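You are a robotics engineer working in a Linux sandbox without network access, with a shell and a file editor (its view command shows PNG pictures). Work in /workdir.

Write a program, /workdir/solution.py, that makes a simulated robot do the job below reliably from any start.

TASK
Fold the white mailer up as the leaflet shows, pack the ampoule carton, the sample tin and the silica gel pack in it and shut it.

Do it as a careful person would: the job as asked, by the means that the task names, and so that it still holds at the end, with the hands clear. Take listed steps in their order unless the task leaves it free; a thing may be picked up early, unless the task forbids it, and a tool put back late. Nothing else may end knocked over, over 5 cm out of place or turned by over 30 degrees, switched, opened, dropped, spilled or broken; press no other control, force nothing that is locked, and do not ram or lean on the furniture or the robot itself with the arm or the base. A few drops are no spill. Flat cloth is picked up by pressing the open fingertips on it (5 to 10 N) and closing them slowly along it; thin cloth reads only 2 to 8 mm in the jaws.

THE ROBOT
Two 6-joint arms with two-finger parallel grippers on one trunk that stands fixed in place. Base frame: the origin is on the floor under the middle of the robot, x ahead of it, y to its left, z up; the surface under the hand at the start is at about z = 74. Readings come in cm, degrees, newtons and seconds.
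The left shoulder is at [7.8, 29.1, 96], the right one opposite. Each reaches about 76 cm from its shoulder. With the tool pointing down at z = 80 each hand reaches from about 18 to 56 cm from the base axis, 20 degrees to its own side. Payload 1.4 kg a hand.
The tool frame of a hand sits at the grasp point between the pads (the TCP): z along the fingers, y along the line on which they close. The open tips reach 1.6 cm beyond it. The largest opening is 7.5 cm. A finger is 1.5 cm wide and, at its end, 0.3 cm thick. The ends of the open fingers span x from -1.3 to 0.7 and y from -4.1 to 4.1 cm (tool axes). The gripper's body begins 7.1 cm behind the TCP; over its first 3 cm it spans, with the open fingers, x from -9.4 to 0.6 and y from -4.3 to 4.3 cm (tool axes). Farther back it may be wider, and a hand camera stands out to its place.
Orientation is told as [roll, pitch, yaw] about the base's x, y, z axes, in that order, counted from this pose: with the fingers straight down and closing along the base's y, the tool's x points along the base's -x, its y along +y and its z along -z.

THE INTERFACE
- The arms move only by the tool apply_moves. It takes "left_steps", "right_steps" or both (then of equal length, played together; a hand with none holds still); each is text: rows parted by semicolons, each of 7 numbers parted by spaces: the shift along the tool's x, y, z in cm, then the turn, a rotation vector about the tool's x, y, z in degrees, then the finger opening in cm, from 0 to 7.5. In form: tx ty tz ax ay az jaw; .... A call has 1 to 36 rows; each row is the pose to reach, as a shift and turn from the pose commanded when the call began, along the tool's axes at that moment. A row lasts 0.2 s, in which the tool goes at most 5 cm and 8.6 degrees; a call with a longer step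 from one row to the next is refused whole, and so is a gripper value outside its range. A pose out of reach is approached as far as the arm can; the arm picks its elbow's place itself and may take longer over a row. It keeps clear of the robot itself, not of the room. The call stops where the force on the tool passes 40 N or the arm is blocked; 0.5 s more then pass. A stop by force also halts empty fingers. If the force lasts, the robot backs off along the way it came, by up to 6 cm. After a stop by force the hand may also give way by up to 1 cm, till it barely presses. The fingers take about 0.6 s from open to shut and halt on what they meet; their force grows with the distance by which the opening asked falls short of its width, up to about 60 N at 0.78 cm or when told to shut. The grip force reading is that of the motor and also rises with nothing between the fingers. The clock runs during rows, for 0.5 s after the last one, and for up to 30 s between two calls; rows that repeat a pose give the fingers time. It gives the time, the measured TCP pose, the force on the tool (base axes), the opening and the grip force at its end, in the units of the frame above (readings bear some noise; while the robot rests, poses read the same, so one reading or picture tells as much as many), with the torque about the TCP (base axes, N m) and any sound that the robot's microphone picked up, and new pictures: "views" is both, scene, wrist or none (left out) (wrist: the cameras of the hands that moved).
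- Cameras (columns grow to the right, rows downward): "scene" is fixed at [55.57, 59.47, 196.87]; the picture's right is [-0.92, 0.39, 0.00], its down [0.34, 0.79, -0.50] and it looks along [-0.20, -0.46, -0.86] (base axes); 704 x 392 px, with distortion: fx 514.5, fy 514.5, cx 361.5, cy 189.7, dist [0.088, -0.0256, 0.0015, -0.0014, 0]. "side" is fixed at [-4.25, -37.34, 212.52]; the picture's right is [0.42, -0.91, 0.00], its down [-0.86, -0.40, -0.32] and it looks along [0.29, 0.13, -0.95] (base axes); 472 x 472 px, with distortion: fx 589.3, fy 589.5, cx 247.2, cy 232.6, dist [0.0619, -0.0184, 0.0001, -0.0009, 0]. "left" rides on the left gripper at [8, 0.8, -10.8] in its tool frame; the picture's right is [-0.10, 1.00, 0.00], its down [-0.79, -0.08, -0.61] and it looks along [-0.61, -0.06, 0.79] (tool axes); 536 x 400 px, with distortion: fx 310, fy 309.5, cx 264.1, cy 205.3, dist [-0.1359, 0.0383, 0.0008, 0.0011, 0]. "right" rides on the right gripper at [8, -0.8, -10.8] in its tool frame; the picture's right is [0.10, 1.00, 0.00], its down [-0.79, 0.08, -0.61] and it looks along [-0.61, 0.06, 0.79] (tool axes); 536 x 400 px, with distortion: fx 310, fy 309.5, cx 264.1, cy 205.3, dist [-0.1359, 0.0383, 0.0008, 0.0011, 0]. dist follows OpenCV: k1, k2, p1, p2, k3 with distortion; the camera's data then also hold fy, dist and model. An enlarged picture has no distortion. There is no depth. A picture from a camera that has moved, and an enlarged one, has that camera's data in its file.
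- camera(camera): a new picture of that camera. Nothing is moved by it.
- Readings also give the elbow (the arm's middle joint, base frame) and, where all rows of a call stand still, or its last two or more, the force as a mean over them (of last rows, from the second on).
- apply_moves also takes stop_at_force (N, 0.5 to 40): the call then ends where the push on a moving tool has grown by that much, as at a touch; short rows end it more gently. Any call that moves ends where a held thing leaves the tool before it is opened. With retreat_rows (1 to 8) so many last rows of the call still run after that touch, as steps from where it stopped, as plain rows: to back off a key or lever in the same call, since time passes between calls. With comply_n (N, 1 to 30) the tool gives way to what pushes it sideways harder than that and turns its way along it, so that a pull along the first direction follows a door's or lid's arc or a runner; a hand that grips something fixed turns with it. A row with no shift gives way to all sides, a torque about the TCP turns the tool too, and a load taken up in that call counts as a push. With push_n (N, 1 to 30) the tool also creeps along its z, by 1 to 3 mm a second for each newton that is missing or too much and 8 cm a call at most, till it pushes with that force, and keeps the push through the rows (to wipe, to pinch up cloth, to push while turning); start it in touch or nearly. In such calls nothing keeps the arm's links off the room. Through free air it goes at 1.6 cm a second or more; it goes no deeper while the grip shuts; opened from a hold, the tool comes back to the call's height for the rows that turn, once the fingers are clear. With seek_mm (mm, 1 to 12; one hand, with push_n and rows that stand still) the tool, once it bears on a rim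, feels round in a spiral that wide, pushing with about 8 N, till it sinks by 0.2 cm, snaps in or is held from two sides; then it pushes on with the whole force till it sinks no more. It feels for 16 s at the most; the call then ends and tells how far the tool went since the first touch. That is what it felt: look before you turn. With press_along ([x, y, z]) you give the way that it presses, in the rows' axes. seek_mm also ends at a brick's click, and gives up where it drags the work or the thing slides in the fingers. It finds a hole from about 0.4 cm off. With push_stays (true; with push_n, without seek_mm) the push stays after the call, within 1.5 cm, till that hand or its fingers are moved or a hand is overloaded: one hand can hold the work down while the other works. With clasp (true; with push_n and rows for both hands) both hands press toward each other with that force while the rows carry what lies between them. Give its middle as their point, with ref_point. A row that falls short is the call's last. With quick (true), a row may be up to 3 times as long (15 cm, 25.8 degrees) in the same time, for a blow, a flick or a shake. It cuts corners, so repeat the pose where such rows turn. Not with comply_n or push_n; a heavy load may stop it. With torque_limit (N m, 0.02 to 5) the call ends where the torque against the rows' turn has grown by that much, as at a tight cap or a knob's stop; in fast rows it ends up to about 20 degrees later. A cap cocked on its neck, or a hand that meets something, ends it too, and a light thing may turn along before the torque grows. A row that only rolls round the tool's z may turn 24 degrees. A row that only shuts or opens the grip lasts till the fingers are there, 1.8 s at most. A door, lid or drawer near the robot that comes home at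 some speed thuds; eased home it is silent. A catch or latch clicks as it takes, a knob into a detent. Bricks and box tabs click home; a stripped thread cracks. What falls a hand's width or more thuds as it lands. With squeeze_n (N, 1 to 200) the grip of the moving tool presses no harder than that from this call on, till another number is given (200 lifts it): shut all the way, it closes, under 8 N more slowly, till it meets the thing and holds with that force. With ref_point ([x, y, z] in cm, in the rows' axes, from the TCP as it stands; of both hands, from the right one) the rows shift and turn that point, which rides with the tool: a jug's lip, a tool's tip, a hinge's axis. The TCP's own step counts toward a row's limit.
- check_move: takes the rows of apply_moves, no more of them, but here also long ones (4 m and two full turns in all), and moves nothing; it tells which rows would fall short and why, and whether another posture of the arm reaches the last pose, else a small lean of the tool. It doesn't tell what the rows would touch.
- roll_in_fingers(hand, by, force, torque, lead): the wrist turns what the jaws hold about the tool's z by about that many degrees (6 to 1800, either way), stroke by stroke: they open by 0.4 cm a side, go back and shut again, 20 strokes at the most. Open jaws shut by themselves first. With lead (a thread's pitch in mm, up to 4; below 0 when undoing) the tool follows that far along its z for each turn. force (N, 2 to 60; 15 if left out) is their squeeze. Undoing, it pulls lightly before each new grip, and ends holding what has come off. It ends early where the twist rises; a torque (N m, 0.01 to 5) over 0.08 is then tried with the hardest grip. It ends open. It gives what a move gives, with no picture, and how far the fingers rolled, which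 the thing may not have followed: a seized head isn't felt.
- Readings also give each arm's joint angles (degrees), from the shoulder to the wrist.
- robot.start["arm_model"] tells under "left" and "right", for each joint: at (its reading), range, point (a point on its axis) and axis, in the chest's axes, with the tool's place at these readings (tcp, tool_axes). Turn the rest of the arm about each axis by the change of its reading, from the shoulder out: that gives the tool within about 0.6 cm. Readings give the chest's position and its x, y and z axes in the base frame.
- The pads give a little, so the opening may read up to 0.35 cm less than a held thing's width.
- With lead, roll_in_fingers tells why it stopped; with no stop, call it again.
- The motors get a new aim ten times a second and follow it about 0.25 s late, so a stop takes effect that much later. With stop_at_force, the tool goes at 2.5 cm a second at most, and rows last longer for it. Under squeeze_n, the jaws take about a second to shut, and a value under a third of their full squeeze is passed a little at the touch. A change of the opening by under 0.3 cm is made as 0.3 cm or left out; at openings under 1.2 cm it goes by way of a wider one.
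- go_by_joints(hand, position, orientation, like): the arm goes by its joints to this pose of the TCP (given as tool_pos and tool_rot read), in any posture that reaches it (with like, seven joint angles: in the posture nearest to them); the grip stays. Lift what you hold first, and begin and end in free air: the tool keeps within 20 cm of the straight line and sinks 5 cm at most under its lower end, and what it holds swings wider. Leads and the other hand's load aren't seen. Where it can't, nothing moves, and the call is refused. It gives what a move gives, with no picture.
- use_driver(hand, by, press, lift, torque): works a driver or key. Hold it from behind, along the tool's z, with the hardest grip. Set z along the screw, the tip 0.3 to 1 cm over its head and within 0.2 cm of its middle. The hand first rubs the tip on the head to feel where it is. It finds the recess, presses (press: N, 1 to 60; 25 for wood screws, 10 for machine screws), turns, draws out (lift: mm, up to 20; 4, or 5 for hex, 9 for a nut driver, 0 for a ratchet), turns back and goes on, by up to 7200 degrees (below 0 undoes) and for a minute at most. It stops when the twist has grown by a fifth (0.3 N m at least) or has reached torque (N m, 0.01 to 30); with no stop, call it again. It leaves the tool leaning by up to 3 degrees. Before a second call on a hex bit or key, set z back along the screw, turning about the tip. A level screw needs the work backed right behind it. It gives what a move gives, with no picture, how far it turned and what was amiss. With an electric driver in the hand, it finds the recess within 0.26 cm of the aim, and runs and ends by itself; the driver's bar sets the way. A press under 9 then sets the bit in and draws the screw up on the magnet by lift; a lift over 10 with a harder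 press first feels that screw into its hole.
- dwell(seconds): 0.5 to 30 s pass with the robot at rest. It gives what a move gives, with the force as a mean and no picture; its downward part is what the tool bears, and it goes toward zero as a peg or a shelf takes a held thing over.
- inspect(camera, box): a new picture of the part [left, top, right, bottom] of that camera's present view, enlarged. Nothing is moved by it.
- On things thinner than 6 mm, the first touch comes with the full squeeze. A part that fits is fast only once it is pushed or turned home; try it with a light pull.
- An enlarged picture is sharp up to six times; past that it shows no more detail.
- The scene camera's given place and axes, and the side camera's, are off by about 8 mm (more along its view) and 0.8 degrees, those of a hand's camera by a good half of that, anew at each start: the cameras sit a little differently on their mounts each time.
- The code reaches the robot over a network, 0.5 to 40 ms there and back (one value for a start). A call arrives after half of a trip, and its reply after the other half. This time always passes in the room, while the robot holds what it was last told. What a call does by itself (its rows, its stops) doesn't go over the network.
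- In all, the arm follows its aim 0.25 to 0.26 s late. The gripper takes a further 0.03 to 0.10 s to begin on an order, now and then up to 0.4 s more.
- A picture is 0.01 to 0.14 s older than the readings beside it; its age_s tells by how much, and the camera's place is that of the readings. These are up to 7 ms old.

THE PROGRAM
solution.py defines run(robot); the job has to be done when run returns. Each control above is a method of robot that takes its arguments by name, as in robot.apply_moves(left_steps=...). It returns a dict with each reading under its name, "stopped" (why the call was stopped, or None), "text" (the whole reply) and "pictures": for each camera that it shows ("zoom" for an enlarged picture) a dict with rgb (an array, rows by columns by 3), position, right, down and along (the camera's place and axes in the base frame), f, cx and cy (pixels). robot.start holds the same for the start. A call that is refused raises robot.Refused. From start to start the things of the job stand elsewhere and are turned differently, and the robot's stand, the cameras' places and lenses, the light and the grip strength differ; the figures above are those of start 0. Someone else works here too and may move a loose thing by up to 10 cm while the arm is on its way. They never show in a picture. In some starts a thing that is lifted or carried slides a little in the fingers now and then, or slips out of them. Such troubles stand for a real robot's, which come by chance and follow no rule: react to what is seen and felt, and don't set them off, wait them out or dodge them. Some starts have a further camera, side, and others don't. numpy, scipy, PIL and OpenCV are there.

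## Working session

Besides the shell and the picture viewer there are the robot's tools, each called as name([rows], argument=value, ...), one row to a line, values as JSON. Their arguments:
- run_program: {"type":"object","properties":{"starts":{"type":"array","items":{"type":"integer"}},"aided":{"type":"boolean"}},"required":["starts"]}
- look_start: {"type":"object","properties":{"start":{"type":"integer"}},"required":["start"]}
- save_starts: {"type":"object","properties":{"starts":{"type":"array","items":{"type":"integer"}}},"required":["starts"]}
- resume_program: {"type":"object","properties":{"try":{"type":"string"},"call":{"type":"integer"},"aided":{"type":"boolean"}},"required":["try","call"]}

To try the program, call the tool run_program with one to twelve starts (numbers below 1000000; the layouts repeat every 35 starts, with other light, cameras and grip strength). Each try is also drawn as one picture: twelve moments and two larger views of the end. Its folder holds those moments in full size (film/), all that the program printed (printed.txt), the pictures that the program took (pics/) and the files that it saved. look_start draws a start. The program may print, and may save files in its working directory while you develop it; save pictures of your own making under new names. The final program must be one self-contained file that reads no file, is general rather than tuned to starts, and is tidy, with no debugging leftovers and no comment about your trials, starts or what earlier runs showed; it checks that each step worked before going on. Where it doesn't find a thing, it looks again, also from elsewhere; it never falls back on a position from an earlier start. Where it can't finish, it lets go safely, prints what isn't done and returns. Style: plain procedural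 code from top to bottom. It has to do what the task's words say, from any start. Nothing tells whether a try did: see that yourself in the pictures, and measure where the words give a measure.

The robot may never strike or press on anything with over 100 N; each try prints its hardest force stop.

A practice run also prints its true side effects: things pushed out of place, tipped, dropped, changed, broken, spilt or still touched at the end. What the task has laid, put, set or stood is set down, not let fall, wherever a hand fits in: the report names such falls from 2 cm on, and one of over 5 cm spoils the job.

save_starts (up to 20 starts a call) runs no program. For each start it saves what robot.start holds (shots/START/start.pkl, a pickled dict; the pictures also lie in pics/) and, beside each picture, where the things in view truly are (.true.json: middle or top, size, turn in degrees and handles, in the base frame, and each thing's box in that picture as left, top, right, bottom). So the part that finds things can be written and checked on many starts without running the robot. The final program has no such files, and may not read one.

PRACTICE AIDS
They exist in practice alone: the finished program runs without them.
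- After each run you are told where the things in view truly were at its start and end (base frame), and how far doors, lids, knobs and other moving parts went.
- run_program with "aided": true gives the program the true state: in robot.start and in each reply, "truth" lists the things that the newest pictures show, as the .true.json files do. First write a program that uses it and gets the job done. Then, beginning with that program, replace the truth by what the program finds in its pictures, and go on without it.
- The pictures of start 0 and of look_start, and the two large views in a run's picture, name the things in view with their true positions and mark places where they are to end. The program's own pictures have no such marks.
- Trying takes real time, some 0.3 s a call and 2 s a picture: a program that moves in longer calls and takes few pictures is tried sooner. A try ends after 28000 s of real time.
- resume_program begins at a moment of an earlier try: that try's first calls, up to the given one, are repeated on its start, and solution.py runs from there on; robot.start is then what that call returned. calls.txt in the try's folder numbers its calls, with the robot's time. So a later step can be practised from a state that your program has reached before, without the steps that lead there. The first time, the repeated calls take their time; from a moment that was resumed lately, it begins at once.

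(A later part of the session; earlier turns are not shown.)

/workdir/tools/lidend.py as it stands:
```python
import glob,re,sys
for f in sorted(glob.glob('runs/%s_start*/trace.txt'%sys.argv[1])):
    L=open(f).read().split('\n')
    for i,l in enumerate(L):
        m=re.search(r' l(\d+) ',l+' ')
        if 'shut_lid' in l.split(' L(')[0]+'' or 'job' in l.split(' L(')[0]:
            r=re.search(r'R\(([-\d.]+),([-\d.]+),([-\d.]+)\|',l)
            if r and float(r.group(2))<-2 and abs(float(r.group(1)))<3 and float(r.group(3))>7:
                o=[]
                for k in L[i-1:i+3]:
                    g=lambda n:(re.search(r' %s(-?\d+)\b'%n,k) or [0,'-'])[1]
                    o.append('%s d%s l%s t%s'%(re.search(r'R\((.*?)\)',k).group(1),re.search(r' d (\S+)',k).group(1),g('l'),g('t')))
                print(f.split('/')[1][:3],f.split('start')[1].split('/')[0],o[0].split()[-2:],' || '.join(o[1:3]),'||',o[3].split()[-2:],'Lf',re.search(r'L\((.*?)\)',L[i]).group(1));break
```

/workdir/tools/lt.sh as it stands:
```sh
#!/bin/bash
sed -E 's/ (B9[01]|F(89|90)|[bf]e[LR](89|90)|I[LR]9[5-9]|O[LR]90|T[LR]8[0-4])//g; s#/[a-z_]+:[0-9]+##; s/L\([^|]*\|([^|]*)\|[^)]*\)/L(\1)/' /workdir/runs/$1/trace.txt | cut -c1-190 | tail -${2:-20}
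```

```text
truly, parts that move: white mailer left inner wall turns from 90 (shut) to 0 (open) degrees: 0 at the start, -0.3 to 105.5 on the way, 96.9 at the end; white mailer left wall top turns from 90 (shut) to 0 (open) degrees: 0 at the start, -0.3 to 99.2 on the way, 82.4 at the end; white mailer left outer wall turns from 90 (shut) to 0 (open) degrees: -0 at the start, -0.4 to 90.4 on the way, 89.6 at the end; white mailer left back ear turns from 90 (shut) to 0 (open) degrees: 0 at the start, -78.1 to 152.6 on the way, 89.5 at the end; white mailer left front ear turns from 90 (shut) to 0 (open) degrees: -0 at the start, -75.9 to 155.3 on the way, 89.5 at the end; white mailer front wall turns from 90 (shut) to 0 (open) degrees: 0 at the start, 0 to 160.7 on the way, 89.2 at the end; white mailer left lid wing turns from 90 (shut) to 0 (open) degrees: 0 at the start, 0 to 172 on the way, 92.2 at the end; white mailer back wall turns from 90 (shut) to 0 (open) degrees: -0 at the start, -0.5 to 161.9 on the way, 91.1 at the end
packing the carton: stopped in row 14 (left hand): the held thing left the tool; the commanded pose is now the measured one
DONE locked 10 t 918.3

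start 1034: the program ran to its end; ended at 840 s after 561 calls; force stops 0; side effects: none; picture: runs/134_start1034/film.png
truly, at the start (base frame, cm): white mailer middle [40.1, 6.0, 74.1], turned -89.0 degrees; ampoule carton middle [29.4, 35.9, 74.8], turned 7.0 degrees; white mailer inside top [40.5, 6.0, 74.3], turned -89.0 degrees; sample tin middle [58.5, 27.0, 74.8], turned -166.0 degrees; silica gel pack middle [37.7, -22.4, 74.8], turned 93.0 degrees; white mailer right front ear middle [31.3, -5.7, 74.1], turned to -0.0 degrees (shut 90.0, open 0.0); white mailer left front ear middle [30.9, 17.5, 74.1], turned to -0.0 degrees (shut 90.0, open 0.0); white mailer right wall top middle [40.4, -10.2, 74.1], turned to 0.0 degrees (shut 90.0, open 0.0); white mailer left wall top middle [39.9, 22.2, 74.1], turned to 0.0 degrees (shut 90.0, open 0.0); white mailer right outer wall middle [40.3, -6.6, 74.1], turned to -0.0 degrees (shut 90.0, open 0.0); white mailer left inner wall middle [39.8, 25.7, 74.1], turned to 0.0 degrees (shut 90.0, open 0.0); white mailer left outer wall middle [39.9, 18.6, 74.1], turned to -0.0 degrees (shut 90.0, open 0.0); white mailer right inner wall middle [40.4, -13.7, 74.1], turned to 0.0 degrees (shut 90.0, open 0.0); white mailer front wall middle [31.0, 5.9, 74.1], turned to 0.0 degrees (shut 90.0, open 0.0); white mailer right back ear middle [49.3, -5.5, 74.1], turned to 0.0 degrees (shut 90.0, open 0.0); white mailer left back ear middle [49.0, 17.8, 74.1], turned to 0.0 degrees (shut 90.0, open 0.0)
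truly, at the end (base frame, cm): white mailer middle [35.6, -0.4, 74.1], turned -90.0 degrees; ampoule carton middle [35.9, -1.4, 75.1], turned 1.0 degrees; white mailer inside top [36.0, -0.4, 74.3], turned -90.0 degrees; sample tin middle [35.7, 3.3, 75.1], turned 104.0 degrees; silica gel pack middle [35.9, -5.6, 75.1], turned 180.0 degrees; white mailer left wall top middle [35.5, 8.6, 80.7], turned to 82.1 degrees (shut 90.0, open 0.0); white mailer right wall top middle [35.7, -9.4, 80.7], turned to 81.7 degrees (shut 90.0, open 0.0); white mailer right front ear middle [32.4, -9.5, 77.3], turned to 89.5 degrees (shut 90.0, open 0.0); white mailer left front ear middle [32.2, 8.6, 77.3], turned to 89.5 degrees (shut 90.0, open 0.0); white mailer left outer wall middle [35.5, 8.9, 77.4], turned to 89.6 degrees (shut 90.0, open 0.0); white mailer left lid wing middle [35.6, 7.8, 78.0], turned to 89.2 degrees (shut 90.0, open 0.0); white mailer right outer wall middle [35.7, -9.8, 77.4], turned to 89.6 degrees (shut 90.0, open 0.0); white mailer left inner wall middle [35.6, 8.2, 77.5], turned to 97.2 degrees (shut 90.0, open 0.0); white mailer right lid wing middle [35.8, -8.6, 78.0], turned to 91.0 degrees (shut 90.0, open 0.0); white mailer right inner wall middle [35.7, -9.1, 77.5], turned to 97.6 degrees (shut 90.0, open 0.0); white mailer left back ear middle [38.8, 8.6, 77.2], turned to 89.5 degrees (shut 90.0, open 0.0)
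truly, parts that move: white mailer right front ear turns from 90 (shut) to 0 (open) degrees: -0 at the start, -76.7 to 155.5 on the way, 89.5 at the end; white mailer left front ear turns from 90 (shut) to 0 (open) degrees: -0 at the start, -76.7 to 153.1 on the way, 89.5 at the end; white mailer right wall top turns from 90 (shut) to 0 (open) degrees: 0 at the start, -0.2 to 98.2 on the way, 81.7 at the end; white mailer left wall top turns from 90 (shut) to 0 (open) degrees: 0 at the start, -0.1 to 99.3 on the way, 82.1 at the end; white mailer right outer wall turns from 90 (shut) to 0 (open) degrees: -0 at the start, -0 to 91.5 on the way, 89.6 at the end; white mailer left inner wall turns from 90 (shut) to 0 (open) degrees: 0 at the start, -0.1 to 104.8 on the way, 97.2 at the end; white mailer left outer wall turns from 90 (shut) to 0 (open) degrees: -0 at the start, -0.1 to 90.4 on the way, 89.6 at the end; white mailer right inner wall turns from 90 (shut) to 0 (open) degrees: 0 at the start, 0 to 108.2 on the way, 97.6 at the end
DONE locked 10 t 838.3

start 1035: the program ran to its end; ended at 991 s after 667 calls; force stops 0; side effects: none; picture: runs/134_start1035/film.png
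truly, at the start (base frame, cm): white mailer middle [36.0, -1.7, 74.1], turned 149.0 degrees; ampoule carton middle [27.8, 20.6, 74.8], turned 22.0 degrees; white mailer inside top [35.8, -2.0, 74.3], turned 149.0 degrees; sample tin middle [45.9, 20.2, 74.8], turned -93.0 degrees; silica gel pack middle [35.0, -31.9, 74.8], turned 157.0 degrees; white mailer back wall middle [31.2, -9.5, 74.1], turned to -0.0 degrees (shut 90.0, open 0.0); white mailer right front ear middle [30.8, 12.1, 74.1], turned to -0.0 degrees (shut 90.0, open 0.0); white mailer lid middle [26.6, -17.1, 74.1], turned to -0.0 degrees (shut 90.0, open 0.0); white mailer left back ear middle [41.2, -15.4, 74.1], turned to 0.0 degrees (shut 90.0, open 0.0); white mailer left lid wing middle [35.6, -22.7, 74.1], turned to 0.0 degrees (shut 90.0, open 0.0); white mailer front wall middle [40.8, 6.1, 74.1], turned to 0.0 degrees (shut 90.0, open 0.0); white mailer right back ear middle [21.4, -3.3, 74.1], turned to 0.0 degrees (shut 90.0, open 0.0); white mailer right lid wing middle [17.5, -11.6, 74.1], turned to 0.0 degrees (shut 90.0, open 0.0); white mailer left outer wall middle [46.8, -8.3, 74.1], turned to -0.0 degrees (shut 90.0, open 0.0); white mailer tuck flap middle [22.1, -24.5, 74.1], turned to -0.0 degrees (shut 90.0, open 0.0); white mailer right outer wall middle [25.3, 4.9, 74.1], turned to -0.0 degrees (shut 90.0, open 0.0)
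truly, at the end (base frame, cm): white mailer middle [36.4, -1.1, 74.1], turned -89.0 degrees; ampoule carton middle [36.8, -1.9, 75.1], turned 1.0 degrees; white mailer inside top [36.8, -1.1, 74.3], turned -89.0 degrees; sample tin middle [36.5, 2.8, 75.1], turned -163.0 degrees; silica gel pack middle [36.9, -6.5, 75.1], turned -178.0 degrees; white mailer left wall top middle [36.2, 7.9, 80.7], turned to 81.0 degrees (shut 90.0, open 0.0); white mailer right wall top middle [36.6, -10.1, 80.7], turned to 81.5 degrees (shut 90.0, open 0.0); white mailer right front ear middle [33.3, -10.2, 77.3], turned to 89.5 degrees (shut 90.0, open 0.0); white mailer left front ear middle [32.9, 7.8, 77.3], turned to 89.5 degrees (shut 90.0, open 0.0); white mailer left outer wall middle [36.2, 8.3, 77.4], turned to 89.6 degrees (shut 90.0, open 0.0); white mailer left lid wing middle [36.3, 7.1, 78.0], turned to 89.5 degrees (shut 90.0, open 0.0); white mailer right outer wall middle [36.7, -10.4, 77.4], turned to 89.6 degrees (shut 90.0, open 0.0); white mailer left inner wall middle [36.2, 7.5, 77.6], turned to 98.3 degrees (shut 90.0, open 0.0); white mailer right lid wing middle [36.7, -9.3, 78.0], turned to 90.0 degrees (shut 90.0, open 0.0); white mailer right inner wall middle [36.6, -9.7, 77.6], turned to 97.8 degrees (shut 90.0, open 0.0); white mailer left back ear middle [39.4, 8.0, 77.2], turned to 89.5 degrees (shut 90.0, open 0.0)
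truly, parts that move: white mailer back wall turns from 90 (shut) to 0 (open) degrees: -0 at the start, -0.4 to 160.4 on the way, 91.1 at the end; white mailer right front ear turns from 90 (shut) to 0 (open) degrees: -0 at the start, -76.8 to 155.7 on the way, 89.5 at the end; white mailer lid turns from 90 (shut) to 0 (open) degrees: -0 at the start, -72.6 to 91.2 on the way, 91.1 at the end; white mailer left back ear turns from 90 (shut) to 0 (open) degrees: 0 at the start, -74.9 to 151.5 on the way, 89.5 at the end; white mailer left lid wing turns from 90 (shut) to 0 (open) degrees: 0 at the start, 0 to 172 on the way, 89.5 at the end; white mailer front wall turns from 90 (shut) to 0 (open) degrees: 0 at the start, 0 to 161 on the way, 89.3 at the end; white mailer right back ear turns from 90 (shut) to 0 (open) degrees: 0 at the start, -74.9 to 151.1 on the way, 89.5 at the end; white mailer right lid wing turns from 90 (shut) to 0 (open) degrees: 0 at the start, 0 to 172 on the way, 90 at the end
DONE locked 10 t 989.4

start 1036: the program ran to its end; ended at 1068 s after 723 calls; force stops 0; side effects: none; picture: runs/134_start1036/film.png
truly, at the start (base frame, cm): white mailer middle [46.1, 1.5, 74.1], turned 28.0 degrees; ampoule carton middle [38.2, 35.8, 74.8], turned -10.0 degrees; white mailer inside top [46.0, 1.8, 74.3], turned 28.0 degrees; sample tin middle [63.6, 22.6, 74.8], turned 141.0 degrees; silica gel pack middle [41.7, -36.0, 74.8], turned -7.0 degrees; white mailer left wall top middle [31.8, -6.1, 74.1], turned to -0.0 degrees (shut 90.0, open 0.0); white mailer left inner wall middle [28.7, -7.8, 74.1], turned to -0.0 degrees (shut 90.0, open 0.0); white mailer left outer wall middle [35.0, -4.5, 74.1],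 turned to -0.0 degrees (shut 90.0, open 0.0); white mailer left front ear middle [40.1, -12.0, 74.1], turned to -0.0 degrees (shut 90.0, open 0.0); white mailer left back ear middle [31.7, 4.0, 74.1], turned to 0.0 degrees (shut 90.0, open 0.0); white mailer left lid wing middle [28.2, 12.6, 74.1], turned to 0.0 degrees (shut 90.0, open 0.0); white mailer lid middle [37.6, 17.5, 74.1], turned to -0.0 degrees (shut 90.0, open 0.0); white mailer front wall middle [50.4, -6.6, 74.1], turned to 0.0 degrees (shut 90.0, open 0.0); white mailer tuck flap middle [33.6, 25.1, 74.1], turned to -0.0 degrees (shut 90.0, open 0.0); white mailer back wall middle [41.9, 9.5, 74.1], turned to -0.0 degrees (shut 90.0, open 0.0); white mailer right lid wing middle [47.0, 22.5, 74.1], turned to 0.0 degrees (shut 90.0, open 0.0)
truly, at the end (base frame, cm): white mailer middle [36.8, 0.0, 74.1], turned -89.0 degrees; ampoule carton middle [36.9, -0.8, 75.1], turned 3.0 degrees; white mailer inside top [37.2, 0.0, 74.3], turned -89.0 degrees; sample tin middle [36.7, 3.8, 75.1], turned 0.0 degrees; silica gel pack middle [36.9, -4.7, 75.1], turned 4.0 degrees; white mailer left wall top middle [36.6, 9.1, 80.7], turned to 81.2 degrees (shut 90.0, open 0.0); white mailer right wall top middle [37.0, -9.0, 80.7], turned to 82.6 degrees (shut 90.0, open 0.0); white mailer left outer wall middle [36.6, 9.4, 77.4], turned to 89.6 degrees (shut 90.0, open 0.0); white mailer left front ear middle [33.3, 9.0, 77.3], turned to 89.5 degrees (shut 90.0, open 0.0); white mailer left lid wing middle [36.7, 8.2, 78.0], turned to 90.7 degrees (shut 90.0, open 0.0); white mailer right front ear middle [33.7, -9.0, 77.3], turned to 89.5 degrees (shut 90.0, open 0.0); white mailer left inner wall middle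 [36.6, 8.7, 77.6], turned to 98.1 degrees (shut 90.0, open 0.0); white mailer right outer wall middle [37.0, -9.3, 77.4], turned to 89.6 degrees (shut 90.0, open 0.0); white mailer right lid wing middle [37.1, -8.1, 78.0], turned to 90.5 degrees (shut 90.0, open 0.0); white mailer right inner wall middle [37.0, -8.6, 77.5], turned to 96.8 degrees (shut 90.0, open 0.0); white mailer left back ear middle [39.8, 9.1, 77.2], turned to 89.5 degrees (shut 90.0, open 0.0)
truly, parts that move: white mailer left wall top turns from 90 (shut) to 0 (open) degrees: -0 at the start, -0.1 to 99.1 on the way, 81.2 at the end; white mailer left inner wall turns from 90 (shut) to 0 (open) degrees: -0 at the start, -0.2 to 106.5 on the way, 98.1 at the end; white mailer left outer wall turns from 90 (shut) to 0 (open) degrees: -0 at the start, -0.1 to 90.4 on the way, 89.6 at the end; white mailer left front ear turns from 90 (shut) to 0 (open) degrees: -0 at the start, -76.5 to 157.5 on the way, 89.5 at the end; white mailer left back ear turns from 90 (shut) to 0 (open) degrees: 0 at the start, -77.3 to 152.6 on the way, 89.5 at the end; white mailer left lid wing turns from 90 (shut) to 0 (open) degrees: 0 at the start, 0 to 172 on the way, 90.7 at the end; white mailer lid turns from 90 (shut) to 0 (open) degrees: -0 at the start, -72.8 to 91.2 on the way, 91.1 at the end; white mailer front wall turns from 90 (shut) to 0 (open) degrees: 0 at the start, 0 to 160.9 on the way, 89.2 at the end
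packing the tin: stopped in row 29 (left hand): the held thing left the tool; the commanded pose is now the measured one
DONE locked 10 t 1067.3

start 1037: the program ran to its end; ended at 890 s after 591 calls; force stops 0; side effects: none; picture: runs/134_start1037/film.png
truly, at the start (base frame, cm): white mailer middle [41.7, -3.8, 74.1], turned -9.0 degrees; ampoule carton middle [28.4, 24.5, 74.8], turned -159.0 degrees; white mailer inside top [41.7, -3.4, 74.3], turned -9.0 degrees; sample tin middle [62.3, 19.4, 74.8], turned 90.0 degrees; silica gel pack middle [47.0, -31.9, 74.8], turned 42.0 degrees; white mailer left front ear middle [28.8, -10.9, 74.1], turned to -0.0 degrees (shut 90.0, open 0.0); white mailer left lid wing middle [34.0, 15.9, 74.1], turned to 0.0 degrees (shut 90.0, open 0.0); white mailer left back ear middle [31.6, 6.9, 74.1], turned to 0.0 degrees (shut 90.0, open 0.0); white mailer front wall middle [40.3, -12.8, 74.1], turned to 0.0 degrees (shut 90.0, open 0.0); white mailer left outer wall middle [29.2, -1.8, 74.1], turned to -0.0 degrees (shut 90.0, open 0.0); white mailer left wall top middle [25.7, -1.2, 74.1], turned to -0.0 degrees (shut 90.0, open 0.0); white mailer lid middle [44.5, 14.2, 74.1], turned to -0.0 degrees (shut 90.0, open 0.0); white mailer back wall middle [43.1, 5.3, 74.1], turned to -0.0 degrees (shut 90.0, open 0.0); white mailer left inner wall middle [22.2, -0.7, 74.1], turned to -0.0 degrees (shut 90.0, open 0.0); white mailer tuck flap middle [45.8, 22.7, 74.1], turned to -0.0 degrees (shut 90.0, open 0.0); white mailer right front ear middle [51.8, -14.5, 74.1], turned to -0.0 degrees (shut 90.0, open 0.0)
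truly, at the end (base frame, cm): white mailer middle [34.6, -0.9, 74.1], turned -89.0 degrees; ampoule carton middle [34.7, -1.7, 75.1], turned 180.0 degrees; white mailer inside top [35.0, -0.9, 74.3], turned -89.0 degrees; sample tin middle [34.5, 2.8, 75.1], turned 1.0 degrees; silica gel pack middle [34.9, -5.7, 75.1], turned -179.0 degrees; white mailer left wall top middle [34.5, 8.1, 80.7], turned to 82.2 degrees (shut 90.0, open 0.0); white mailer right wall top middle [34.7, -9.9, 80.7], turned to 81.9 degrees (shut 90.0, open 0.0); white mailer left front ear middle [31.2, 8.1, 77.3], turned to 89.5 degrees (shut 90.0, open 0.0); white mailer left outer wall middle [34.5, 8.4, 77.4], turned to 89.6 degrees (shut 90.0, open 0.0); white mailer left lid wing middle [34.6, 7.3, 78.0], turned to 89.1 degrees (shut 90.0, open 0.0); white mailer right outer wall middle [34.7, -10.3, 77.4], turned to 89.6 degrees (shut 90.0, open 0.0); white mailer left inner wall middle [34.5, 7.7, 77.5], turned to 97.1 degrees (shut 90.0, open 0.0); white mailer right lid wing middle [34.7, -9.1, 78.0], turned to 91.3 degrees (shut 90.0, open 0.0); white mailer right inner wall middle [34.7, -9.6, 77.5], turned to 97.4 degrees (shut 90.0, open 0.0); white mailer left back ear middle [37.7, 8.1, 77.2], turned to 89.5 degrees (shut 90.0, open 0.0); white mailer right back ear middle [37.9, -9.9, 77.2], turned to 89.5 degrees (shut 90.0, open 0.0)
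truly, parts that move: white mailer left front ear turns from 90 (shut) to 0 (open) degrees: -0 at the start, -76.3 to 150.9 on the way, 89.5 at the end; white mailer left lid wing turns from 90 (shut) to 0 (open) degrees: 0 at the start, 0 to 172 on the way, 89.1 at the end; white mailer left back ear turns from 90 (shut) to 0 (open) degrees: 0 at the start, -76.1 to 151.5 on the way, 89.5 at the end; white mailer front wall turns from 90 (shut) to 0 (open) degrees: 0 at the start, 0 to 160.8 on the way, 89.2 at the end; white mailer left outer wall turns from 90 (shut) to 0 (open) degrees: -0 at the start, -0.1 to 90.4 on the way, 89.6 at the end; white mailer left wall top turns from 90 (shut) to 0 (open) degrees: -0 at the start, -0.1 to 99 on the way, 82.2 at the end; white mailer lid turns from 90 (shut) to 0 (open) degrees: -0 at the start, -71.2 to 91.2 on the way, 91.1 at the end; white mailer back wall turns from 90 (shut) to 0 (open) degrees: -0 at the start, -0.5 to 160.8 on the way, 91.1 at the end
DONE locked 10 t 888.9

start 1038: the program ran to its end; ended at 896 s after 598 calls; force stops 0; side effects: none; picture: runs/134_start1038/film.png
truly, at the start (base frame, cm): white mailer middle [32.7, 8.3, 74.1], turned -109.0 degrees; ampoule carton middle [23.2, 37.1, 74.8], turned 159.0 degrees; white mailer inside top [33.0, 8.2, 74.3], turned -109.0 degrees; sample tin middle [49.4, 26.6, 74.8], turned -179.0 degrees; silica gel pack middle [28.9, -28.5, 74.8], turned -111.0 degrees; white mailer right wall top middle [27.3, -7.0, 74.1], turned to 0.0 degrees (shut 90.0, open 0.0); white mailer right outer wall middle [28.5, -3.6, 74.1], turned to -0.0 degrees (shut 90.0, open 0.0); white mailer right inner wall middle [26.1,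 -10.3, 74.1], turned to 0.0 degrees (shut 90.0, open 0.0); white mailer right front ear middle [20.3, 0.3, 74.1], turned to -0.0 degrees (shut 90.0, open 0.0); white mailer right back ear middle [37.3, -5.6, 74.1], turned to 0.0 degrees (shut 90.0, open 0.0); white mailer left front ear middle [28.0, 22.3, 74.1], turned to -0.0 degrees (shut 90.0, open 0.0); white mailer left outer wall middle [36.9, 20.2, 74.1], turned to -0.0 degrees (shut 90.0, open 0.0); white mailer left wall top middle [38.0, 23.6, 74.1], turned to 0.0 degrees (shut 90.0, open 0.0); white mailer left inner wall middle [39.2, 26.9, 74.1], turned to 0.0 degrees (shut 90.0, open 0.0); white mailer front wall middle [24.1, 11.3, 74.1], turned to 0.0 degrees (shut 90.0, open 0.0); white mailer back wall middle [41.3, 5.3, 74.1], turned to -0.0 degrees (shut 90.0, open 0.0)
truly, at the end (base frame, cm): white mailer middle [34.9, 2.4, 74.1], turned -90.0 degrees; ampoule carton middle [35.1, 1.4, 75.1], turned -178.0 degrees; white mailer inside top [35.3, 2.4, 74.3], turned -90.0 degrees; sample tin middle [35.0, 6.0, 75.1], turned 74.0 degrees; silica gel pack middle [35.2, -2.5, 75.1], turned 2.0 degrees; white mailer left wall top middle [35.0, 11.4, 80.7], turned to 81.4 degrees (shut 90.0, open 0.0); white mailer right wall top middle [34.9, -6.6, 80.7], turned to 81.1 degrees (shut 90.0, open 0.0); white mailer left front ear middle [31.7, 11.4, 77.3], turned to 89.5 degrees (shut 90.0, open 0.0); white mailer left outer wall middle [35.0, 11.8, 77.4], turned to 89.6 degrees (shut 90.0, open 0.0); white mailer right front ear middle [31.6, -6.6, 77.3], turned to 89.5 degrees (shut 90.0, open 0.0); white mailer left lid wing middle [35.0, 10.6, 78.0], turned to 91.3 degrees (shut 90.0, open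 0.0); white mailer left inner wall middle [35.0, 11.1, 77.6], turned to 97.9 degrees (shut 90.0, open 0.0); white mailer right outer wall middle [34.9, -6.9, 77.4], turned to 89.6 degrees (shut 90.0, open 0.0); white mailer right lid wing middle [35.0, -5.7, 78.0], turned to 91.4 degrees (shut 90.0, open 0.0); white mailer right inner wall middle [34.9, -6.2, 77.6], turned to 98.2 degrees (shut 90.0, open 0.0); white mailer left back ear middle [38.2, 11.4, 77.2], turned to 89.5 degrees (shut 90.0, open 0.0)
truly, parts that move: white mailer right wall top turns from 90 (shut) to 0 (open) degrees: 0 at the start, 0 to 99 on the way, 81.1 at the end; white mailer right outer wall turns from 90 (shut) to 0 (open) degrees: -0 at the start, -0 to 90.4 on the way, 89.6 at the end; white mailer right inner wall turns from 90 (shut) to 0 (open) degrees: 0 at the start, 0 to 106.3 on the way, 98.2 at the end; white mailer right front ear turns from 90 (shut) to 0 (open) degrees: -0 at the start, -76.5 to 156.5 on the way, 89.5 at the end; white mailer right back ear turns from 90 (shut) to 0 (open) degrees: 0 at the start, -78.9 to 149.1 on the way, 89.5 at the end; white mailer left front ear turns from 90 (shut) to 0 (open) degrees: -0 at the start, -76.5 to 156.1 on the way, 89.5 at the end; white mailer left outer wall turns from 90 (shut) to 0 (open) degrees: -0 at the start, -0 to 90.4 on the way, 89.6 at the end; white mailer left wall top turns from 90 (shut) to 0 (open) degrees: 0 at the start, 0 to 99 on the way, 81.4 at the end
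DONE locked 10 t 894.6

start 1039: the program ran to its end; ended at 871 s after 583 calls; force stops 0; side effects: none; picture: runs/134_start1039/film.png
truly, at the start (base frame, cm): white mailer middle [41.4, 3.8, 74.1], turned -105.0 degrees; ampoule carton middle [27.5, 23.3, 74.8], turned 64.0 degrees; white mailer inside top [41.8, 3.7, 74.3], turned -105.0 degrees; sample tin middle [39.7, 32.9, 74.8], turned 85.0 degrees; silica gel pack middle [31.6, -25.7, 74.8], turned -51.0 degrees; white mailer left front ear middle [35.6, 17.3, 74.1], turned to -0.0 degrees (shut 90.0, open 0.0); white mailer left outer wall middle [44.6, 16.0, 74.1], turned to -0.0 degrees (shut 90.0, open 0.0); white mailer left wall top middle [45.5, 19.5, 74.1], turned to 0.0 degrees (shut 90.0, open 0.0); white mailer left inner wall middle [46.3, 22.9, 74.1], turned to 0.0 degrees (shut 90.0, open 0.0); white mailer front wall middle [32.6, 6.1, 74.1], turned to 0.0 degrees (shut 90.0, open 0.0); white mailer right front ear middle [29.7, -5.2, 74.1], turned to -0.0 degrees (shut 90.0, open 0.0); white mailer left back ear middle [53.0, 12.8, 74.1], turned to 0.0 degrees (shut 90.0, open 0.0); white mailer right outer wall middle [38.2, -8.4, 74.1], turned to -0.0 degrees (shut 90.0, open 0.0); white mailer right wall top middle [37.3, -11.8, 74.1], turned to 0.0 degrees (shut 90.0, open 0.0); white mailer right inner wall middle [36.4, -15.2, 74.1], turned to 0.0 degrees (shut 90.0, open 0.0); white mailer back wall middle [50.3, 1.5, 74.1], turned to -0.0 degrees (shut 90.0, open 0.0)
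truly, at the end (base frame, cm): white mailer middle [34.8, -0.5, 74.1], turned -91.0 degrees; ampoule carton middle [34.8, -1.6, 75.1], turned 1.0 degrees; white mailer inside top [35.2, -0.5, 74.3], turned -91.0 degrees; sample tin middle [35.0, 3.3, 75.1], turned -6.0 degrees; silica gel pack middle [34.9, -5.7, 75.1], turned -1.0 degrees; white mailer left wall top middle [34.9, 8.5, 80.7], turned to 81.6 degrees (shut 90.0, open 0.0); white mailer right wall top middle [34.6, -9.5, 80.7], turned to 82.2 degrees (shut 90.0, open 0.0); white mailer left front ear middle [31.6, 8.5, 77.3], turned to 89.5 degrees (shut 90.0, open 0.0); white mailer right front ear middle [31.3, -9.5, 77.3], turned to 89.5 degrees (shut 90.0, open 0.0); white mailer left outer wall middle [34.9, 8.8, 77.4], turned to 89.6 degrees (shut 90.0, open 0.0); white mailer right outer wall middle [34.6, -9.9, 77.4], turned to 89.6 degrees (shut 90.0, open 0.0); white mailer left lid wing middle [35.0, 7.7, 78.0], turned to 89.8 degrees (shut 90.0, open 0.0); white mailer left inner wall middle [34.9, 8.1, 77.6], turned to 97.7 degrees (shut 90.0, open 0.0); white mailer right lid wing middle [34.7, -8.7, 78.0], turned to 91.4 degrees (shut 90.0, open 0.0); white mailer right inner wall middle [34.6, -9.2, 77.5], turned to 97.1 degrees (shut 90.0, open 0.0); white mailer left back ear middle [38.1, 8.4, 77.2], turned to 89.5 degrees (shut 90.0, open 0.0)
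truly, parts that move: white mailer left front ear turns from 90 (shut) to 0 (open) degrees: -0 at the start, -76.3 to 151.5 on the way, 89.5 at the end; white mailer left outer wall turns from 90 (shut) to 0 (open) degrees: -0 at the start, -0.5 to 90.4 on the way, 89.6 at the end; white mailer left wall top turns from 90 (shut) to 0 (open) degrees: 0 at the start, 0 to 99.1 on the way, 81.6 at the end; white mailer left inner wall turns from 90 (shut) to 0 (open) degrees: 0 at the start, 0 to 109.5 on the way, 97.7 at the end; white mailer front wall turns from 90 (shut) to 0 (open) degrees: 0 at the start, 0 to 160.8 on the way, 89.2 at the end; white mailer right front ear turns from 90 (shut) to 0 (open) degrees: -0 at the start, -76.3 to 156.1 on the way, 89.5 at the end; white mailer left back ear turns from 90 (shut) to 0 (open) degrees: 0 at the start, -74.3 to 150.9 on the way, 89.5 at the end; white mailer right outer wall turns from 90 (shut) to 0 (open) degrees: -0 at the start, -0 to 91.7 on the way, 89.6 at the end
DONE locked 10 t 869.8

start 1040: the program ran to its end; ended at 930 s after 623 calls; force stops 0; side effects: none; picture: runs/134_start1040/film.png
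truly, at the start (base frame, cm): white mailer middle [46.9, -21.2, 74.1], turned 24.0 degrees; ampoule carton middle [39.9, 20.7, 74.8], turned -72.0 degrees; white mailer inside top [46.8, -20.9, 74.3], turned 24.0 degrees; sample tin middle [61.3, 12.8, 74.8], turned -176.0 degrees; silica gel pack middle [45.4, -44.6, 74.8], turned -121.0 degrees; white mailer tuck flap middle [36.2, 3.3, 74.1], turned to -0.0 degrees (shut 90.0, open 0.0); white mailer left lid wing middle [29.9, -8.8, 74.1], turned to 0.0 degrees (shut 90.0, open 0.0); white mailer left outer wall middle [35.4, -26.3, 74.1], turned to -0.0 degrees (shut 90.0, open 0.0); white mailer left back ear middle [32.7, -17.6, 74.1], turned to 0.0 degrees (shut 90.0, open 0.0); white mailer left wall top middle [32.1, -27.7, 74.1], turned to 0.0 degrees (shut 90.0, open 0.0); white mailer lid middle [39.7, -4.6, 74.1], turned to -0.0 degrees (shut 90.0, open 0.0); white mailer left inner wall middle [28.9, -29.1, 74.1], turned to 0.0 degrees (shut 90.0, open 0.0); white mailer left front ear middle [39.9, -34.2, 74.1], turned to -0.0 degrees (shut 90.0, open 0.0); white mailer back wall middle [43.3, -12.8, 74.1], turned to -0.0 degrees (shut 90.0, open 0.0); white mailer right lid wing middle [49.4, -0.3, 74.1], turned to 0.0 degrees (shut 90.0, open 0.0); white mailer front wall middle [50.6, -29.6, 74.1], turned to 0.0 degrees (shut 90.0, open 0.0)
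truly, at the end (base frame, cm): white mailer middle [34.5, -1.0, 74.1], turned -90.0 degrees; ampoule carton middle [34.8, -2.0, 75.1], turned 1.0 degrees; sample tin middle [34.8, 2.9, 75.1], turned 114.0 degrees; silica gel pack middle [34.8, -6.4, 75.1], turned 1.0 degrees; white mailer left wall top middle [34.6, 8.0, 80.7], turned to 81.1 degrees (shut 90.0, open 0.0); white mailer right wall top middle [34.5, -10.1, 80.7], turned to 82.1 degrees (shut 90.0, open 0.0); white mailer left front ear middle [31.3, 8.0, 77.3], turned to 89.5 degrees (shut 90.0, open 0.0); white mailer left outer wall middle [34.6, 8.3, 77.4], turned to 89.6 degrees (shut 90.0, open 0.0); white mailer left lid wing middle [34.6, 7.2, 78.0], turned to 89.1 degrees (shut 90.0, open 0.0); white mailer left inner wall middle [34.6, 7.6, 77.6], turned to 98.2 degrees (shut 90.0, open 0.0); white mailer right front ear middle [31.2, -10.0, 77.3], turned to 89.5 degrees (shut 90.0, open 0.0); white mailer right outer wall middle [34.5, -10.4, 77.4], turned to 89.6 degrees (shut 90.0, open 0.0); white mailer right lid wing middle [34.6, -9.2, 78.0], turned to 91.3 degrees (shut 90.0, open 0.0); white mailer right inner wall middle [34.5, -9.7, 77.5], turned to 97.2 degrees (shut 90.0, open 0.0); white mailer left back ear middle [37.8, 8.0, 77.2], turned to 89.5 degrees (shut 90.0, open 0.0); white mailer right back ear middle [37.7, -10.1, 77.2], turned to 89.5 degrees (shut 90.0, open 0.0)
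truly, parts that move: white mailer tuck flap turns from 90 (shut) to 0 (open) degrees: -0 at the start, -0.9 to 131.3 on the way, 88.8 at the end; white mailer left lid wing turns from 90 (shut) to 0 (open) degrees: 0 at the start, -0.1 to 172 on the way, 89.1 at the end; white mailer left outer wall turns from 90 (shut) to 0 (open) degrees: -0 at the start, -0.3 to 90.4 on the way, 89.6 at the end; white mailer left back ear turns from 90 (shut) to 0 (open) degrees: 0 at the start, -76.2 to 152.3 on the way, 89.5 at the end; white mailer left wall top turns from 90 (shut) to 0 (open) degrees: 0 at the start, 0 to 99.1 on the way, 81.1 at the end; white mailer lid turns from 90 (shut) to 0 (open) degrees: -0 at the start, -73 to 91.1 on the way, 90.8 at the end; white mailer left inner wall turns from 90 (shut) to 0 (open) degrees: 0 at the start, 0 to 109.6 on the way, 98.2 at the end; white mailer left front ear turns from 90 (shut) to 0 (open) degrees: -0 at the start, -76.4 to 152.2 on the way, 89.5 at the end
DONE locked 10 t 928.7

start 1041: the program ran to its end; ended at 977 s after 654 calls; force stops 0; side effects: none; picture: runs/134_start1041/film.png
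truly, at the start (base frame, cm): white mailer middle [46.9, 3.5, 74.1], turned 129.0 degrees; ampoule carton middle [41.1, 31.4, 74.8], turned 99.0 degrees; white mailer inside top [46.6, 3.3, 74.3], turned 129.0 degrees; sample tin middle [26.4, 19.1, 74.8], turned -116.0 degrees; silica gel pack middle [36.7, -42.8, 74.8], turned 26.0 degrees; white mailer lid middle [32.8, -7.9, 74.1], turned to -0.0 degrees (shut 90.0, open 0.0); white mailer tuck flap middle [26.1, -13.3, 74.1], turned to -0.0 degrees (shut 90.0, open 0.0); white mailer right wall top middle [36.7, 16.1, 74.1], turned to 0.0 degrees (shut 90.0, open 0.0); white mailer right inner wall middle [34.5, 18.9, 74.1], turned to 0.0 degrees (shut 90.0, open 0.0); white mailer right back ear middle [32.6, 6.9, 74.1], turned to 0.0 degrees (shut 90.0, open 0.0); white mailer right outer wall middle [39.0, 13.3, 74.1], turned to -0.0 degrees (shut 90.0, open 0.0); white mailer left lid wing middle [39.4, -16.2, 74.1], turned to 0.0 degrees (shut 90.0, open 0.0); white mailer back wall middle [39.7, -2.2, 74.1], turned to -0.0 degrees (shut 90.0, open 0.0); white mailer right lid wing middle [26.0, 0.4, 74.1], turned to 0.0 degrees (shut 90.0, open 0.0); white mailer left back ear middle [47.2, -11.2, 74.1], turned to 0.0 degrees (shut 90.0, open 0.0); white mailer right front ear middle [46.6, 18.2, 74.1], turned to -0.0 degrees (shut 90.0, open 0.0)
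truly, at the end (base frame, cm): white mailer middle [35.6, -0.3, 74.1], turned -90.0 degrees; ampoule carton middle [35.8, -1.1, 75.1], turned -179.0 degrees; white mailer inside top [36.0, -0.3, 74.3], turned -90.0 degrees; sample tin middle [35.7, 3.4, 75.1], turned -147.0 degrees; silica gel pack middle [35.8, -5.2, 75.1], turned 180.0 degrees; white mailer left wall top middle [35.7, 8.8, 80.7], turned to 81.2 degrees (shut 90.0, open 0.0); white mailer right wall top middle [35.5, -9.3, 80.7], turned to 82.3 degrees (shut 90.0, open 0.0); white mailer left front ear middle [32.4, 8.8, 77.3], turned to 89.5 degrees (shut 90.0, open 0.0); white mailer left outer wall middle [35.7, 9.1, 77.4], turned to 89.6 degrees (shut 90.0, open 0.0); white mailer right front ear middle [32.2, -9.2, 77.3], turned to 89.5 degrees (shut 90.0, open 0.0); white mailer left lid wing middle [35.7, 8.0, 78.0], turned to 89.7 degrees (shut 90.0, open 0.0); white mailer left inner wall middle [35.7, 8.4, 77.6], turned to 98.0 degrees (shut 90.0, open 0.0); white mailer right outer wall middle [35.5, -9.6, 77.4], turned to 89.6 degrees (shut 90.0, open 0.0); white mailer right lid wing middle [35.6, -8.4, 78.0], turned to 90.9 degrees (shut 90.0, open 0.0); white mailer right inner wall middle [35.5, -8.9, 77.5], turned to 97.0 degrees (shut 90.0, open 0.0); white mailer left back ear middle [38.9, 8.7, 77.2], turned to 89.5 degrees (shut 90.0, open 0.0)
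truly, parts that move: white mailer lid turns from 90 (shut) to 0 (open) degrees: -0 at the start, -72.3 to 91.2 on the way, 91.1 at the end; white mailer tuck flap turns from 90 (shut) to 0 (open) degrees: -0 at the start, -0 to 122.5 on the way, 88.5 at the end; white mailer right wall top turns from 90 (shut) to 0 (open) degrees: 0 at the start, 0 to 99.1 on the way, 82.3 at the end; white mailer right inner wall turns from 90 (shut) to 0 (open) degrees: 0 at the start, 0 to 109.7 on the way, 97 at the end; white mailer right back ear turns from 90 (shut) to 0 (open) degrees: 0 at the start, -78.9 to 149.8 on the way, 89.5 at the end; white mailer right outer wall turns from 90 (shut) to 0 (open) degrees: -0 at the start, -0 to 91.2 on the way, 89.6 at the end; white mailer left lid wing turns from 90 (shut) to 0 (open) degrees: 0 at the start, 0 to 172 on the way, 89.7 at the end; white mailer back wall turns from 90 (shut) to 0 (open) degrees: -0 at the start, -0.5 to 161.8 on the way, 91.2 at the end
DONE locked 10 t 975.6

start 1042: the program ran to its end; ended at 864 s after 587 calls; force stops 0; side effects: none; picture: runs/134_start1042/film.png
truly, at the start (base frame, cm): white mailer middle [33.8, 6.8, 74.1], turned -85.0 degrees; ampoule carton middle [51.8, 35.2, 74.8], turned 169.0 degrees; white mailer inside top [34.2, 6.9, 74.3], turned -85.0 degrees; sample tin middle [43.4, 26.5, 74.8], turned -92.0 degrees; silica gel pack middle [32.3, -23.1, 74.8], turned -67.0 degrees; white mailer right front ear middle [25.8, -5.5, 74.1], turned to -0.0 degrees (shut 90.0, open 0.0); white mailer front wall middle [24.7, 6.1, 74.1], turned to -0.0 degrees (shut 90.0, open 0.0); white mailer right outer wall middle [34.9, -5.7, 74.1], turned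 to -0.0 degrees (shut 90.0, open 0.0); white mailer right wall top middle [35.1, -9.3, 74.1], turned to 0.0 degrees (shut 90.0, open 0.0); white mailer right inner wall middle [35.4, -12.8, 74.1], turned to 0.0 degrees (shut 90.0, open 0.0); white mailer left wall top middle [32.5, 23.0, 74.1], turned to 0.0 degrees (shut 90.0, open 0.0); white mailer left outer wall middle [32.8, 19.4, 74.1], turned to -0.0 degrees (shut 90.0, open 0.0); white mailer left inner wall middle [32.2, 26.5, 74.1], turned to 0.0 degrees (shut 90.0, open 0.0); white mailer right back ear middle [43.8, -4.0, 74.1], turned to 0.0 degrees (shut 90.0, open 0.0); white mailer left back ear middle [41.8, 19.2, 74.1], turned to 0.0 degrees (shut 90.0, open 0.0); white mailer left front ear middle [23.9, 17.7, 74.1], turned to -0.0 degrees (shut 90.0, open 0.0)
truly, at the end (base frame, cm): white mailer middle [34.5, -0.2, 74.1], turned -90.0 degrees; sample tin middle [34.5, 3.7, 75.1], turned 179.0 degrees; silica gel pack middle [34.5, -5.0, 75.1], turned 0.0 degrees; white mailer left wall top middle [34.5, 8.9, 80.7], turned to 81.8 degrees (shut 90.0, open 0.0); white mailer right wall top middle [34.4, -9.2, 80.7], turned to 81.7 degrees (shut 90.0, open 0.0); white mailer right front ear middle [31.1, -9.2, 77.3], turned to 89.5 degrees (shut 90.0, open 0.0); white mailer left front ear middle [31.2, 8.9, 77.3], turned to 89.5 degrees (shut 90.0, open 0.0); white mailer left outer wall middle [34.5, 9.2, 77.4], turned to 89.6 degrees (shut 90.0, open 0.0); white mailer left lid wing middle [34.5, 8.1, 78.0], turned to 89.2 degrees (shut 90.0, open 0.0); white mailer right outer wall middle [34.4, -9.5, 77.4], turned to 89.6 degrees (shut 90.0, open 0.0); white mailer left inner wall middle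 [34.5, 8.5, 77.5], turned to 97.5 degrees (shut 90.0, open 0.0); white mailer right lid wing middle [34.5, -8.3, 78.0], turned to 90.8 degrees (shut 90.0, open 0.0); white mailer right inner wall middle [34.4, -8.8, 77.6], turned to 97.6 degrees (shut 90.0, open 0.0); white mailer left back ear middle [37.7, 8.8, 77.2], turned to 89.5 degrees (shut 90.0, open 0.0); white mailer lid middle [34.5, -0.2, 80.4], turned to 91.1 degrees (shut 90.0, open 0.0); white mailer front wall middle [28.5, -0.1, 77.4], turned to 89.2 degrees (shut 90.0, open 0.0)
truly, parts that move: white mailer right front ear turns from 90 (shut) to 0 (open) degrees: -0 at the start, -76.8 to 157.5 on the way, 89.5 at the end; white mailer front wall turns from 90 (shut) to 0 (open) degrees: -0 at the start, -0 to 161 on the way, 89.2 at the end; white mailer right outer wall turns from 90 (shut) to 0 (open) degrees: -0 at the start, -0 to 91.5 on the way, 89.6 at the end; white mailer right wall top turns from 90 (shut) to 0 (open) degrees: 0 at the start, -0.1 to 98.1 on the way, 81.7 at the end; white mailer right inner wall turns from 90 (shut) to 0 (open) degrees: 0 at the start, 0 to 109.8 on the way, 97.6 at the end; white mailer left wall top turns from 90 (shut) to 0 (open) degrees: 0 at the start, 0 to 98.2 on the way, 81.8 at the end; white mailer left outer wall turns from 90 (shut) to 0 (open) degrees: -0 at the start, -0 to 90.4 on the way, 89.6 at the end; white mailer left inner wall turns from 90 (shut) to 0 (open) degrees: 0 at the start, 0 to 103.9 on the way, 97.5 at the end
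32 raise_side/fold_side t520 [ 38.    0.9 -91.6] 394/522  feR90(true 96) beR90(true 96) 
DONE locked 10 t 863.0
```

```bash
cd /workdir; sed -i "s/if 'shut_lid' in l.split/if 'lower_lid' in l.split(' L(')[0] or 'shut_lid' in l.split/" tools/lidend.py; python3 tools/lidend.py '134' | cut -c1-200; tail -4 runs/134_start1040/detail.txt | cut -c1-300; tail -4 runs/134_start1042/detail.txt | cut -c1-300; bash tools/lt.sh 134_start1040 22 | cut -c1-150
```

```text
134 1031 ['l3', 't108'] 0.9,-4.0,8.3|-0,-2,2|2.6,3 d-0.2,0.4,3.7 l75 t106 || 0.1,-5.5,8.0|3,-1,3|6.0,0 d-0.2,0.2,3.9 l73 t102 || ['l91', 't88'] Lf -2.9,7.0,3.5|-0,1,1|0.0,46
134 1032 ['l-', 't109'] 0.9,-4.1,8.5|1,-2,2|2.5,4 d-0.3,0.2,2.2 l74 t112 || 0.2,-5.4,8.0|2,-0,2|6.0,0 d-0.4,-0.1,2.7 l73 t102 || ['l92', 't88'] Lf -3.0,6.9,3.4|0,2,0|0.0,40
134 1033 ['l-', 't110'] 0.8,-4.0,8.5|1,-2,4|2.6,3 d-0.4,0.3,1.2 l74 t109 || 0.3,-5.4,8.0|-1,0,1|6.0,0 d-0.5,0.1,2.4 l74 t102 || ['l91', 't88'] Lf -3.0,6.9,3.3|-1,3,-0|0.0,42
134 1034 ['l-', 't110'] 0.8,-4.0,8.4|0,-2,3|2.6,4 d-0.1,0.3,2.1 l74 t113 || 0.2,-5.4,8.0|1,0,1|6.0,0 d-0.2,0.1,2.6 l73 t102 || ['l91', 't88'] Lf -3.0,6.9,3.3|0,2,-0|0.0,38
134 1035 ['l-', 't108'] 0.9,-4.1,8.4|1,-1,4|2.5,5 d-0.0,0.3,1.5 l75 t113 || 0.1,-5.5,8.0|2,-1,1|6.0,0 d-0.1,0.1,2.5 l73 t102 || ['l91', 't88'] Lf -3.0,6.9,3.3|0,3,-1|0.0,42
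134 1036 ['l4', 't104'] 0.9,-4.0,8.4|0,-2,3|2.7,2 d-0.6,0.2,2.8 l74 t110 || 0.1,-5.5,8.0|3,-2,2|6.0,0 d-0.7,0.0,3.3 l73 t103 || ['l91', 't88'] Lf -2.9,6.8,3.3|1,4,-1|0.0,42
134 1037 ['l-', 't108'] 0.9,-4.1,8.4|0,-2,3|2.6,4 d-0.2,0.2,1.6 l75 t112 || 0.1,-5.5,7.9|1,-1,2|6.0,1 d-0.2,0.0,2.1 l74 t102 || ['l91', 't88'] Lf -2.9,6.8,3.5|0,-0,0|0.0,41
134 1038 ['l3', 't107'] 0.9,-4.1,8.4|1,-1,4|2.6,3 d-0.4,0.3,1.8 l74 t108 || 0.2,-5.4,8.0|2,-1,2|6.0,1 d-0.5,0.1,2.5 l73 t102 || ['l91', 't88'] Lf -3.0,6.9,3.3|-0,1,-1|0.0,34
134 1039 ['l-', 't110'] 0.8,-4.0,8.5|-0,-2,3|2.5,3 d-0.1,0.2,1.4 l74 t113 || 0.2,-5.4,8.1|2,-1,2|6.0,0 d-0.4,-0.1,1.3 l72 t103 || ['l91', 't88'] Lf -3.1,6.8,3.3|1,3,-1|0.0,41
134 1040 ['l-', 't110'] 0.9,-4.0,8.5|-0,-0,2|2.6,3 d-0.3,0.1,1.6 l73 t118 || 0.1,-5.3,8.1|2,-0,2|6.0,1 d-0.6,-0.2,1.6 l70 t104 || ['l91', 't88'] Lf -3.0,6.8,3.4|0,0,-1|0.0,39
134 1041 ['l-', 't108'] 0.9,-4.1,8.4|1,-2,4|2.6,4 d-0.1,0.3,1.6 l74 t106 || 0.2,-5.5,8.0|1,-0,0|6.0,1 d-0.1,0.1,2.8 l73 t102 || ['l91', 't88'] Lf -3.0,6.9,3.4|-0,1,-0|0.0,40
134 1042 ['l-', 't109'] 0.9,-4.2,8.2|-1,-3,3|2.7,3 d-0.2,0.3,1.8 l76 t102 || 0.2,-5.7,7.8|2,-1,2|6.0,0 d-0.2,0.1,3.0 l75 t101 || ['l91', 't88'] Lf -3.0,6.9,3.3|0,4,-1|0.0,42
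58 fold_tuck/shut_lid t874 [ 35.   -1.6 -91.6] 263/285 t112  [0.07 0.09 0.29] {'WL': 172, 't': 114, 'TL': 81, 'WR': 91, 'beL': 90, 'IL': 98, 'OL': 90, 'B': 90, 'feL': 90, 'TR': 82} 0
59 lower_lid/shut_lid t903 [ 35.2  -1.5 -91.5] 136/174   [0.12 0.14 0.52] {'t': 110, 'beL': 90, 'WR': 91, 'WL': 88, 'TL': 81, 'OL': 90, 'IL': 98, 'feL': 90, 'TR': 82, 'B': 90} 0
60 shut t929 [ 34.6  -0.9 -90.2] 543/757 l86  [0.05 0.06 0.19] {'TL': 81, 'TR': 82, 'feL': 90, 'OL': 90, 'WL': 89, 'IL': 98, 'feR': 90, 'OR': 90, 'WR': 91, 'IR': 97, 'beL': 90} 0
saved shut 928.7
53 fold_tuck/shut_lid t809 [ 35.   -0.1 -92.2] 241/320 t111  [0.09 0.08 0.32] {'WL': 172, 't': 113, 'TL': 82, 'WR': 91, 'beL': 90, 'IL': 98, 'OL': 90, 'B': 91, 'feL': 90, 'TR': 82} 0
54 lower_lid/shut_lid t838 [ 35.1  -0.1 -92.4] 267/330   [0.08 0.08 0.39] {'t': 109, 'beL': 90, 'WR': 91, 'WL': 88, 'TL': 82, 'OL': 90, 'IL': 98, 'feL': 90, 'TR': 82, 'B': 91} 0
55 shut t863 [ 34.9   0.2 -89.8] 464/680 l85  [0.08 0.07 0.27] {'TL': 82, 'TR': 82, 'feR': 90, 'feL': 90, 'OL': 90, 'WL': 89, 'OR': 90, 'IL': 98, 'WR': 91, 'IR': 98, 'beL': 90} 0
saved shut 863.0
874 fold_tuck:2091 L(-0,-0,0) R(1.2,3.8,16.8|-0,0,-0|4.1,2) d 0.2,0.2,0.0  WL172 WR91 t114 
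876 set_jaw:644 L(-0,-0,0) R(1.1,3.6,16.9|1,1,-1|4.1,3) d 0.2,0.0,-0.1  WL158 WR91 t113 
878 leave_wing:2048 L(0,-1,0) R(1.1,3.6,16.9|-0,1,-2|4.1,3) d 0.2,0.1,-0.2  WL104 WR91 t113 
880 shift:639 L(-0,1,-0) R(1.1,3.6,16.9|1,0,-1|4.1,2) d 0.2,0.1,-0.1  WL104 WR91 t112 
886 square_wing:2105 L(1,0,-1) R(1.1,3.6,17.0|1,1,-0|4.1,2) d 0.2,0.1,-0.1  WL104 WR91 t112 
890 square_wing:2106 L(-1,-1,1) R(1.1,3.6,17.0|-0,1,0|4.1,2) d 0.1,0.1,-0.2  WL104 WR91 t111 
891 square_wing:2107 L(1,0,-1) R(1.1,3.6,17.0|-0,0,-1|4.1,2) d 0.1,0.1,-0.2  WL88 WR91 t111 
895 square_wing:2108 L(3,-0,-2) R(1.1,3.6,17.0|1,-0,-0|4.1,2) d 0.1,0.1,-0.2  WL88 WR91 t111 
899 square_wing:2109 L(1,1,1) R(1.1,3.6,17.0|0,-0,0|4.1,2) d 0.1,0.1,0.3  WL88 WR91 t110 
901 swing:353 L(-0,-2,0) R(1.1,3.6,17.0|-1,0,1|4.1,2) d 0.1,0.1,0.0  WL88 WR91 t110 
903 swing:353 L(-0,-3,1) R(1.1,3.6,17.0|-1,-0,0|4.1,2) d 0.1,0.1,0.0  WL88 WR91 t110 
906 lower_lid:2138 L(-0,-3,2) R(1.2,3.4,17.0|-1,0,1|4.1,2) d 0.1,-0.0,0.4  WL88 WR91 t110 
907 lower_lid:2139 L(-1,4,-1) R(1.2,3.4,17.0|0,0,0|4.1,2) d 0.1,-0.1,-0.1  WL88 WR91 t110 
914 lower_lid:2142 L(0,0,-1) R(0.9,-4.0,8.5|-0,-0,2|2.6,3) d -0.3,0.1,1.6  WL89 l73 WR91 t118 
915 lower_lid:2148 L(0,-0,-0) R(0.1,-5.3,8.1|2,-0,2|6.0,1) d -0.6,-0.2,1.6  WL89 l70 WR91 t104 
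917 lower_lid:2149 L(0,0,-0) R(0.3,-6.2,5.2|1,0,4|6.0,1) d -0.5,-0.6,1.1  WL89 l91 WR91 t88 
919 lower_lid:2150 L(0,-1,-0) R(0.1,-5.3,8.8|-0,-0,-1|6.0,0) d -0.5,-0.6,1.1  WL89 l91 t89 
920 shift:639 L(-0,0,-0) R(-0.1,-5.4,15.6|0,-1,-1|6.0,0) d -0.5,-0.6,1.1  WL89 l91 t89 
922 shift:639 L(0,-0,-2) R(-0.1,-5.4,15.6|-0,0,-1|6.0,0) d -0.5,-0.6,1.1  WL89 l91 t89 
924 swing:353 L(1,1,0) R(-0.1,-5.4,15.6|1,-0,-1|6.0,0) d -0.5,-0.6,1.3  WL89 l91 WR91 t89 
926 swing:353 L(-0,2,-0) R(18.0,-4.0,16.0|0,-0,0|7.5,0) d -0.5,-0.6,1.3  WL89 WR91 
929 swing:353 L(1,2,-0) R(18.0,-4.0,16.0|-1,-1,0|7.5,0) d -0.5,-0.6,1.3  WL89 WR91 
```

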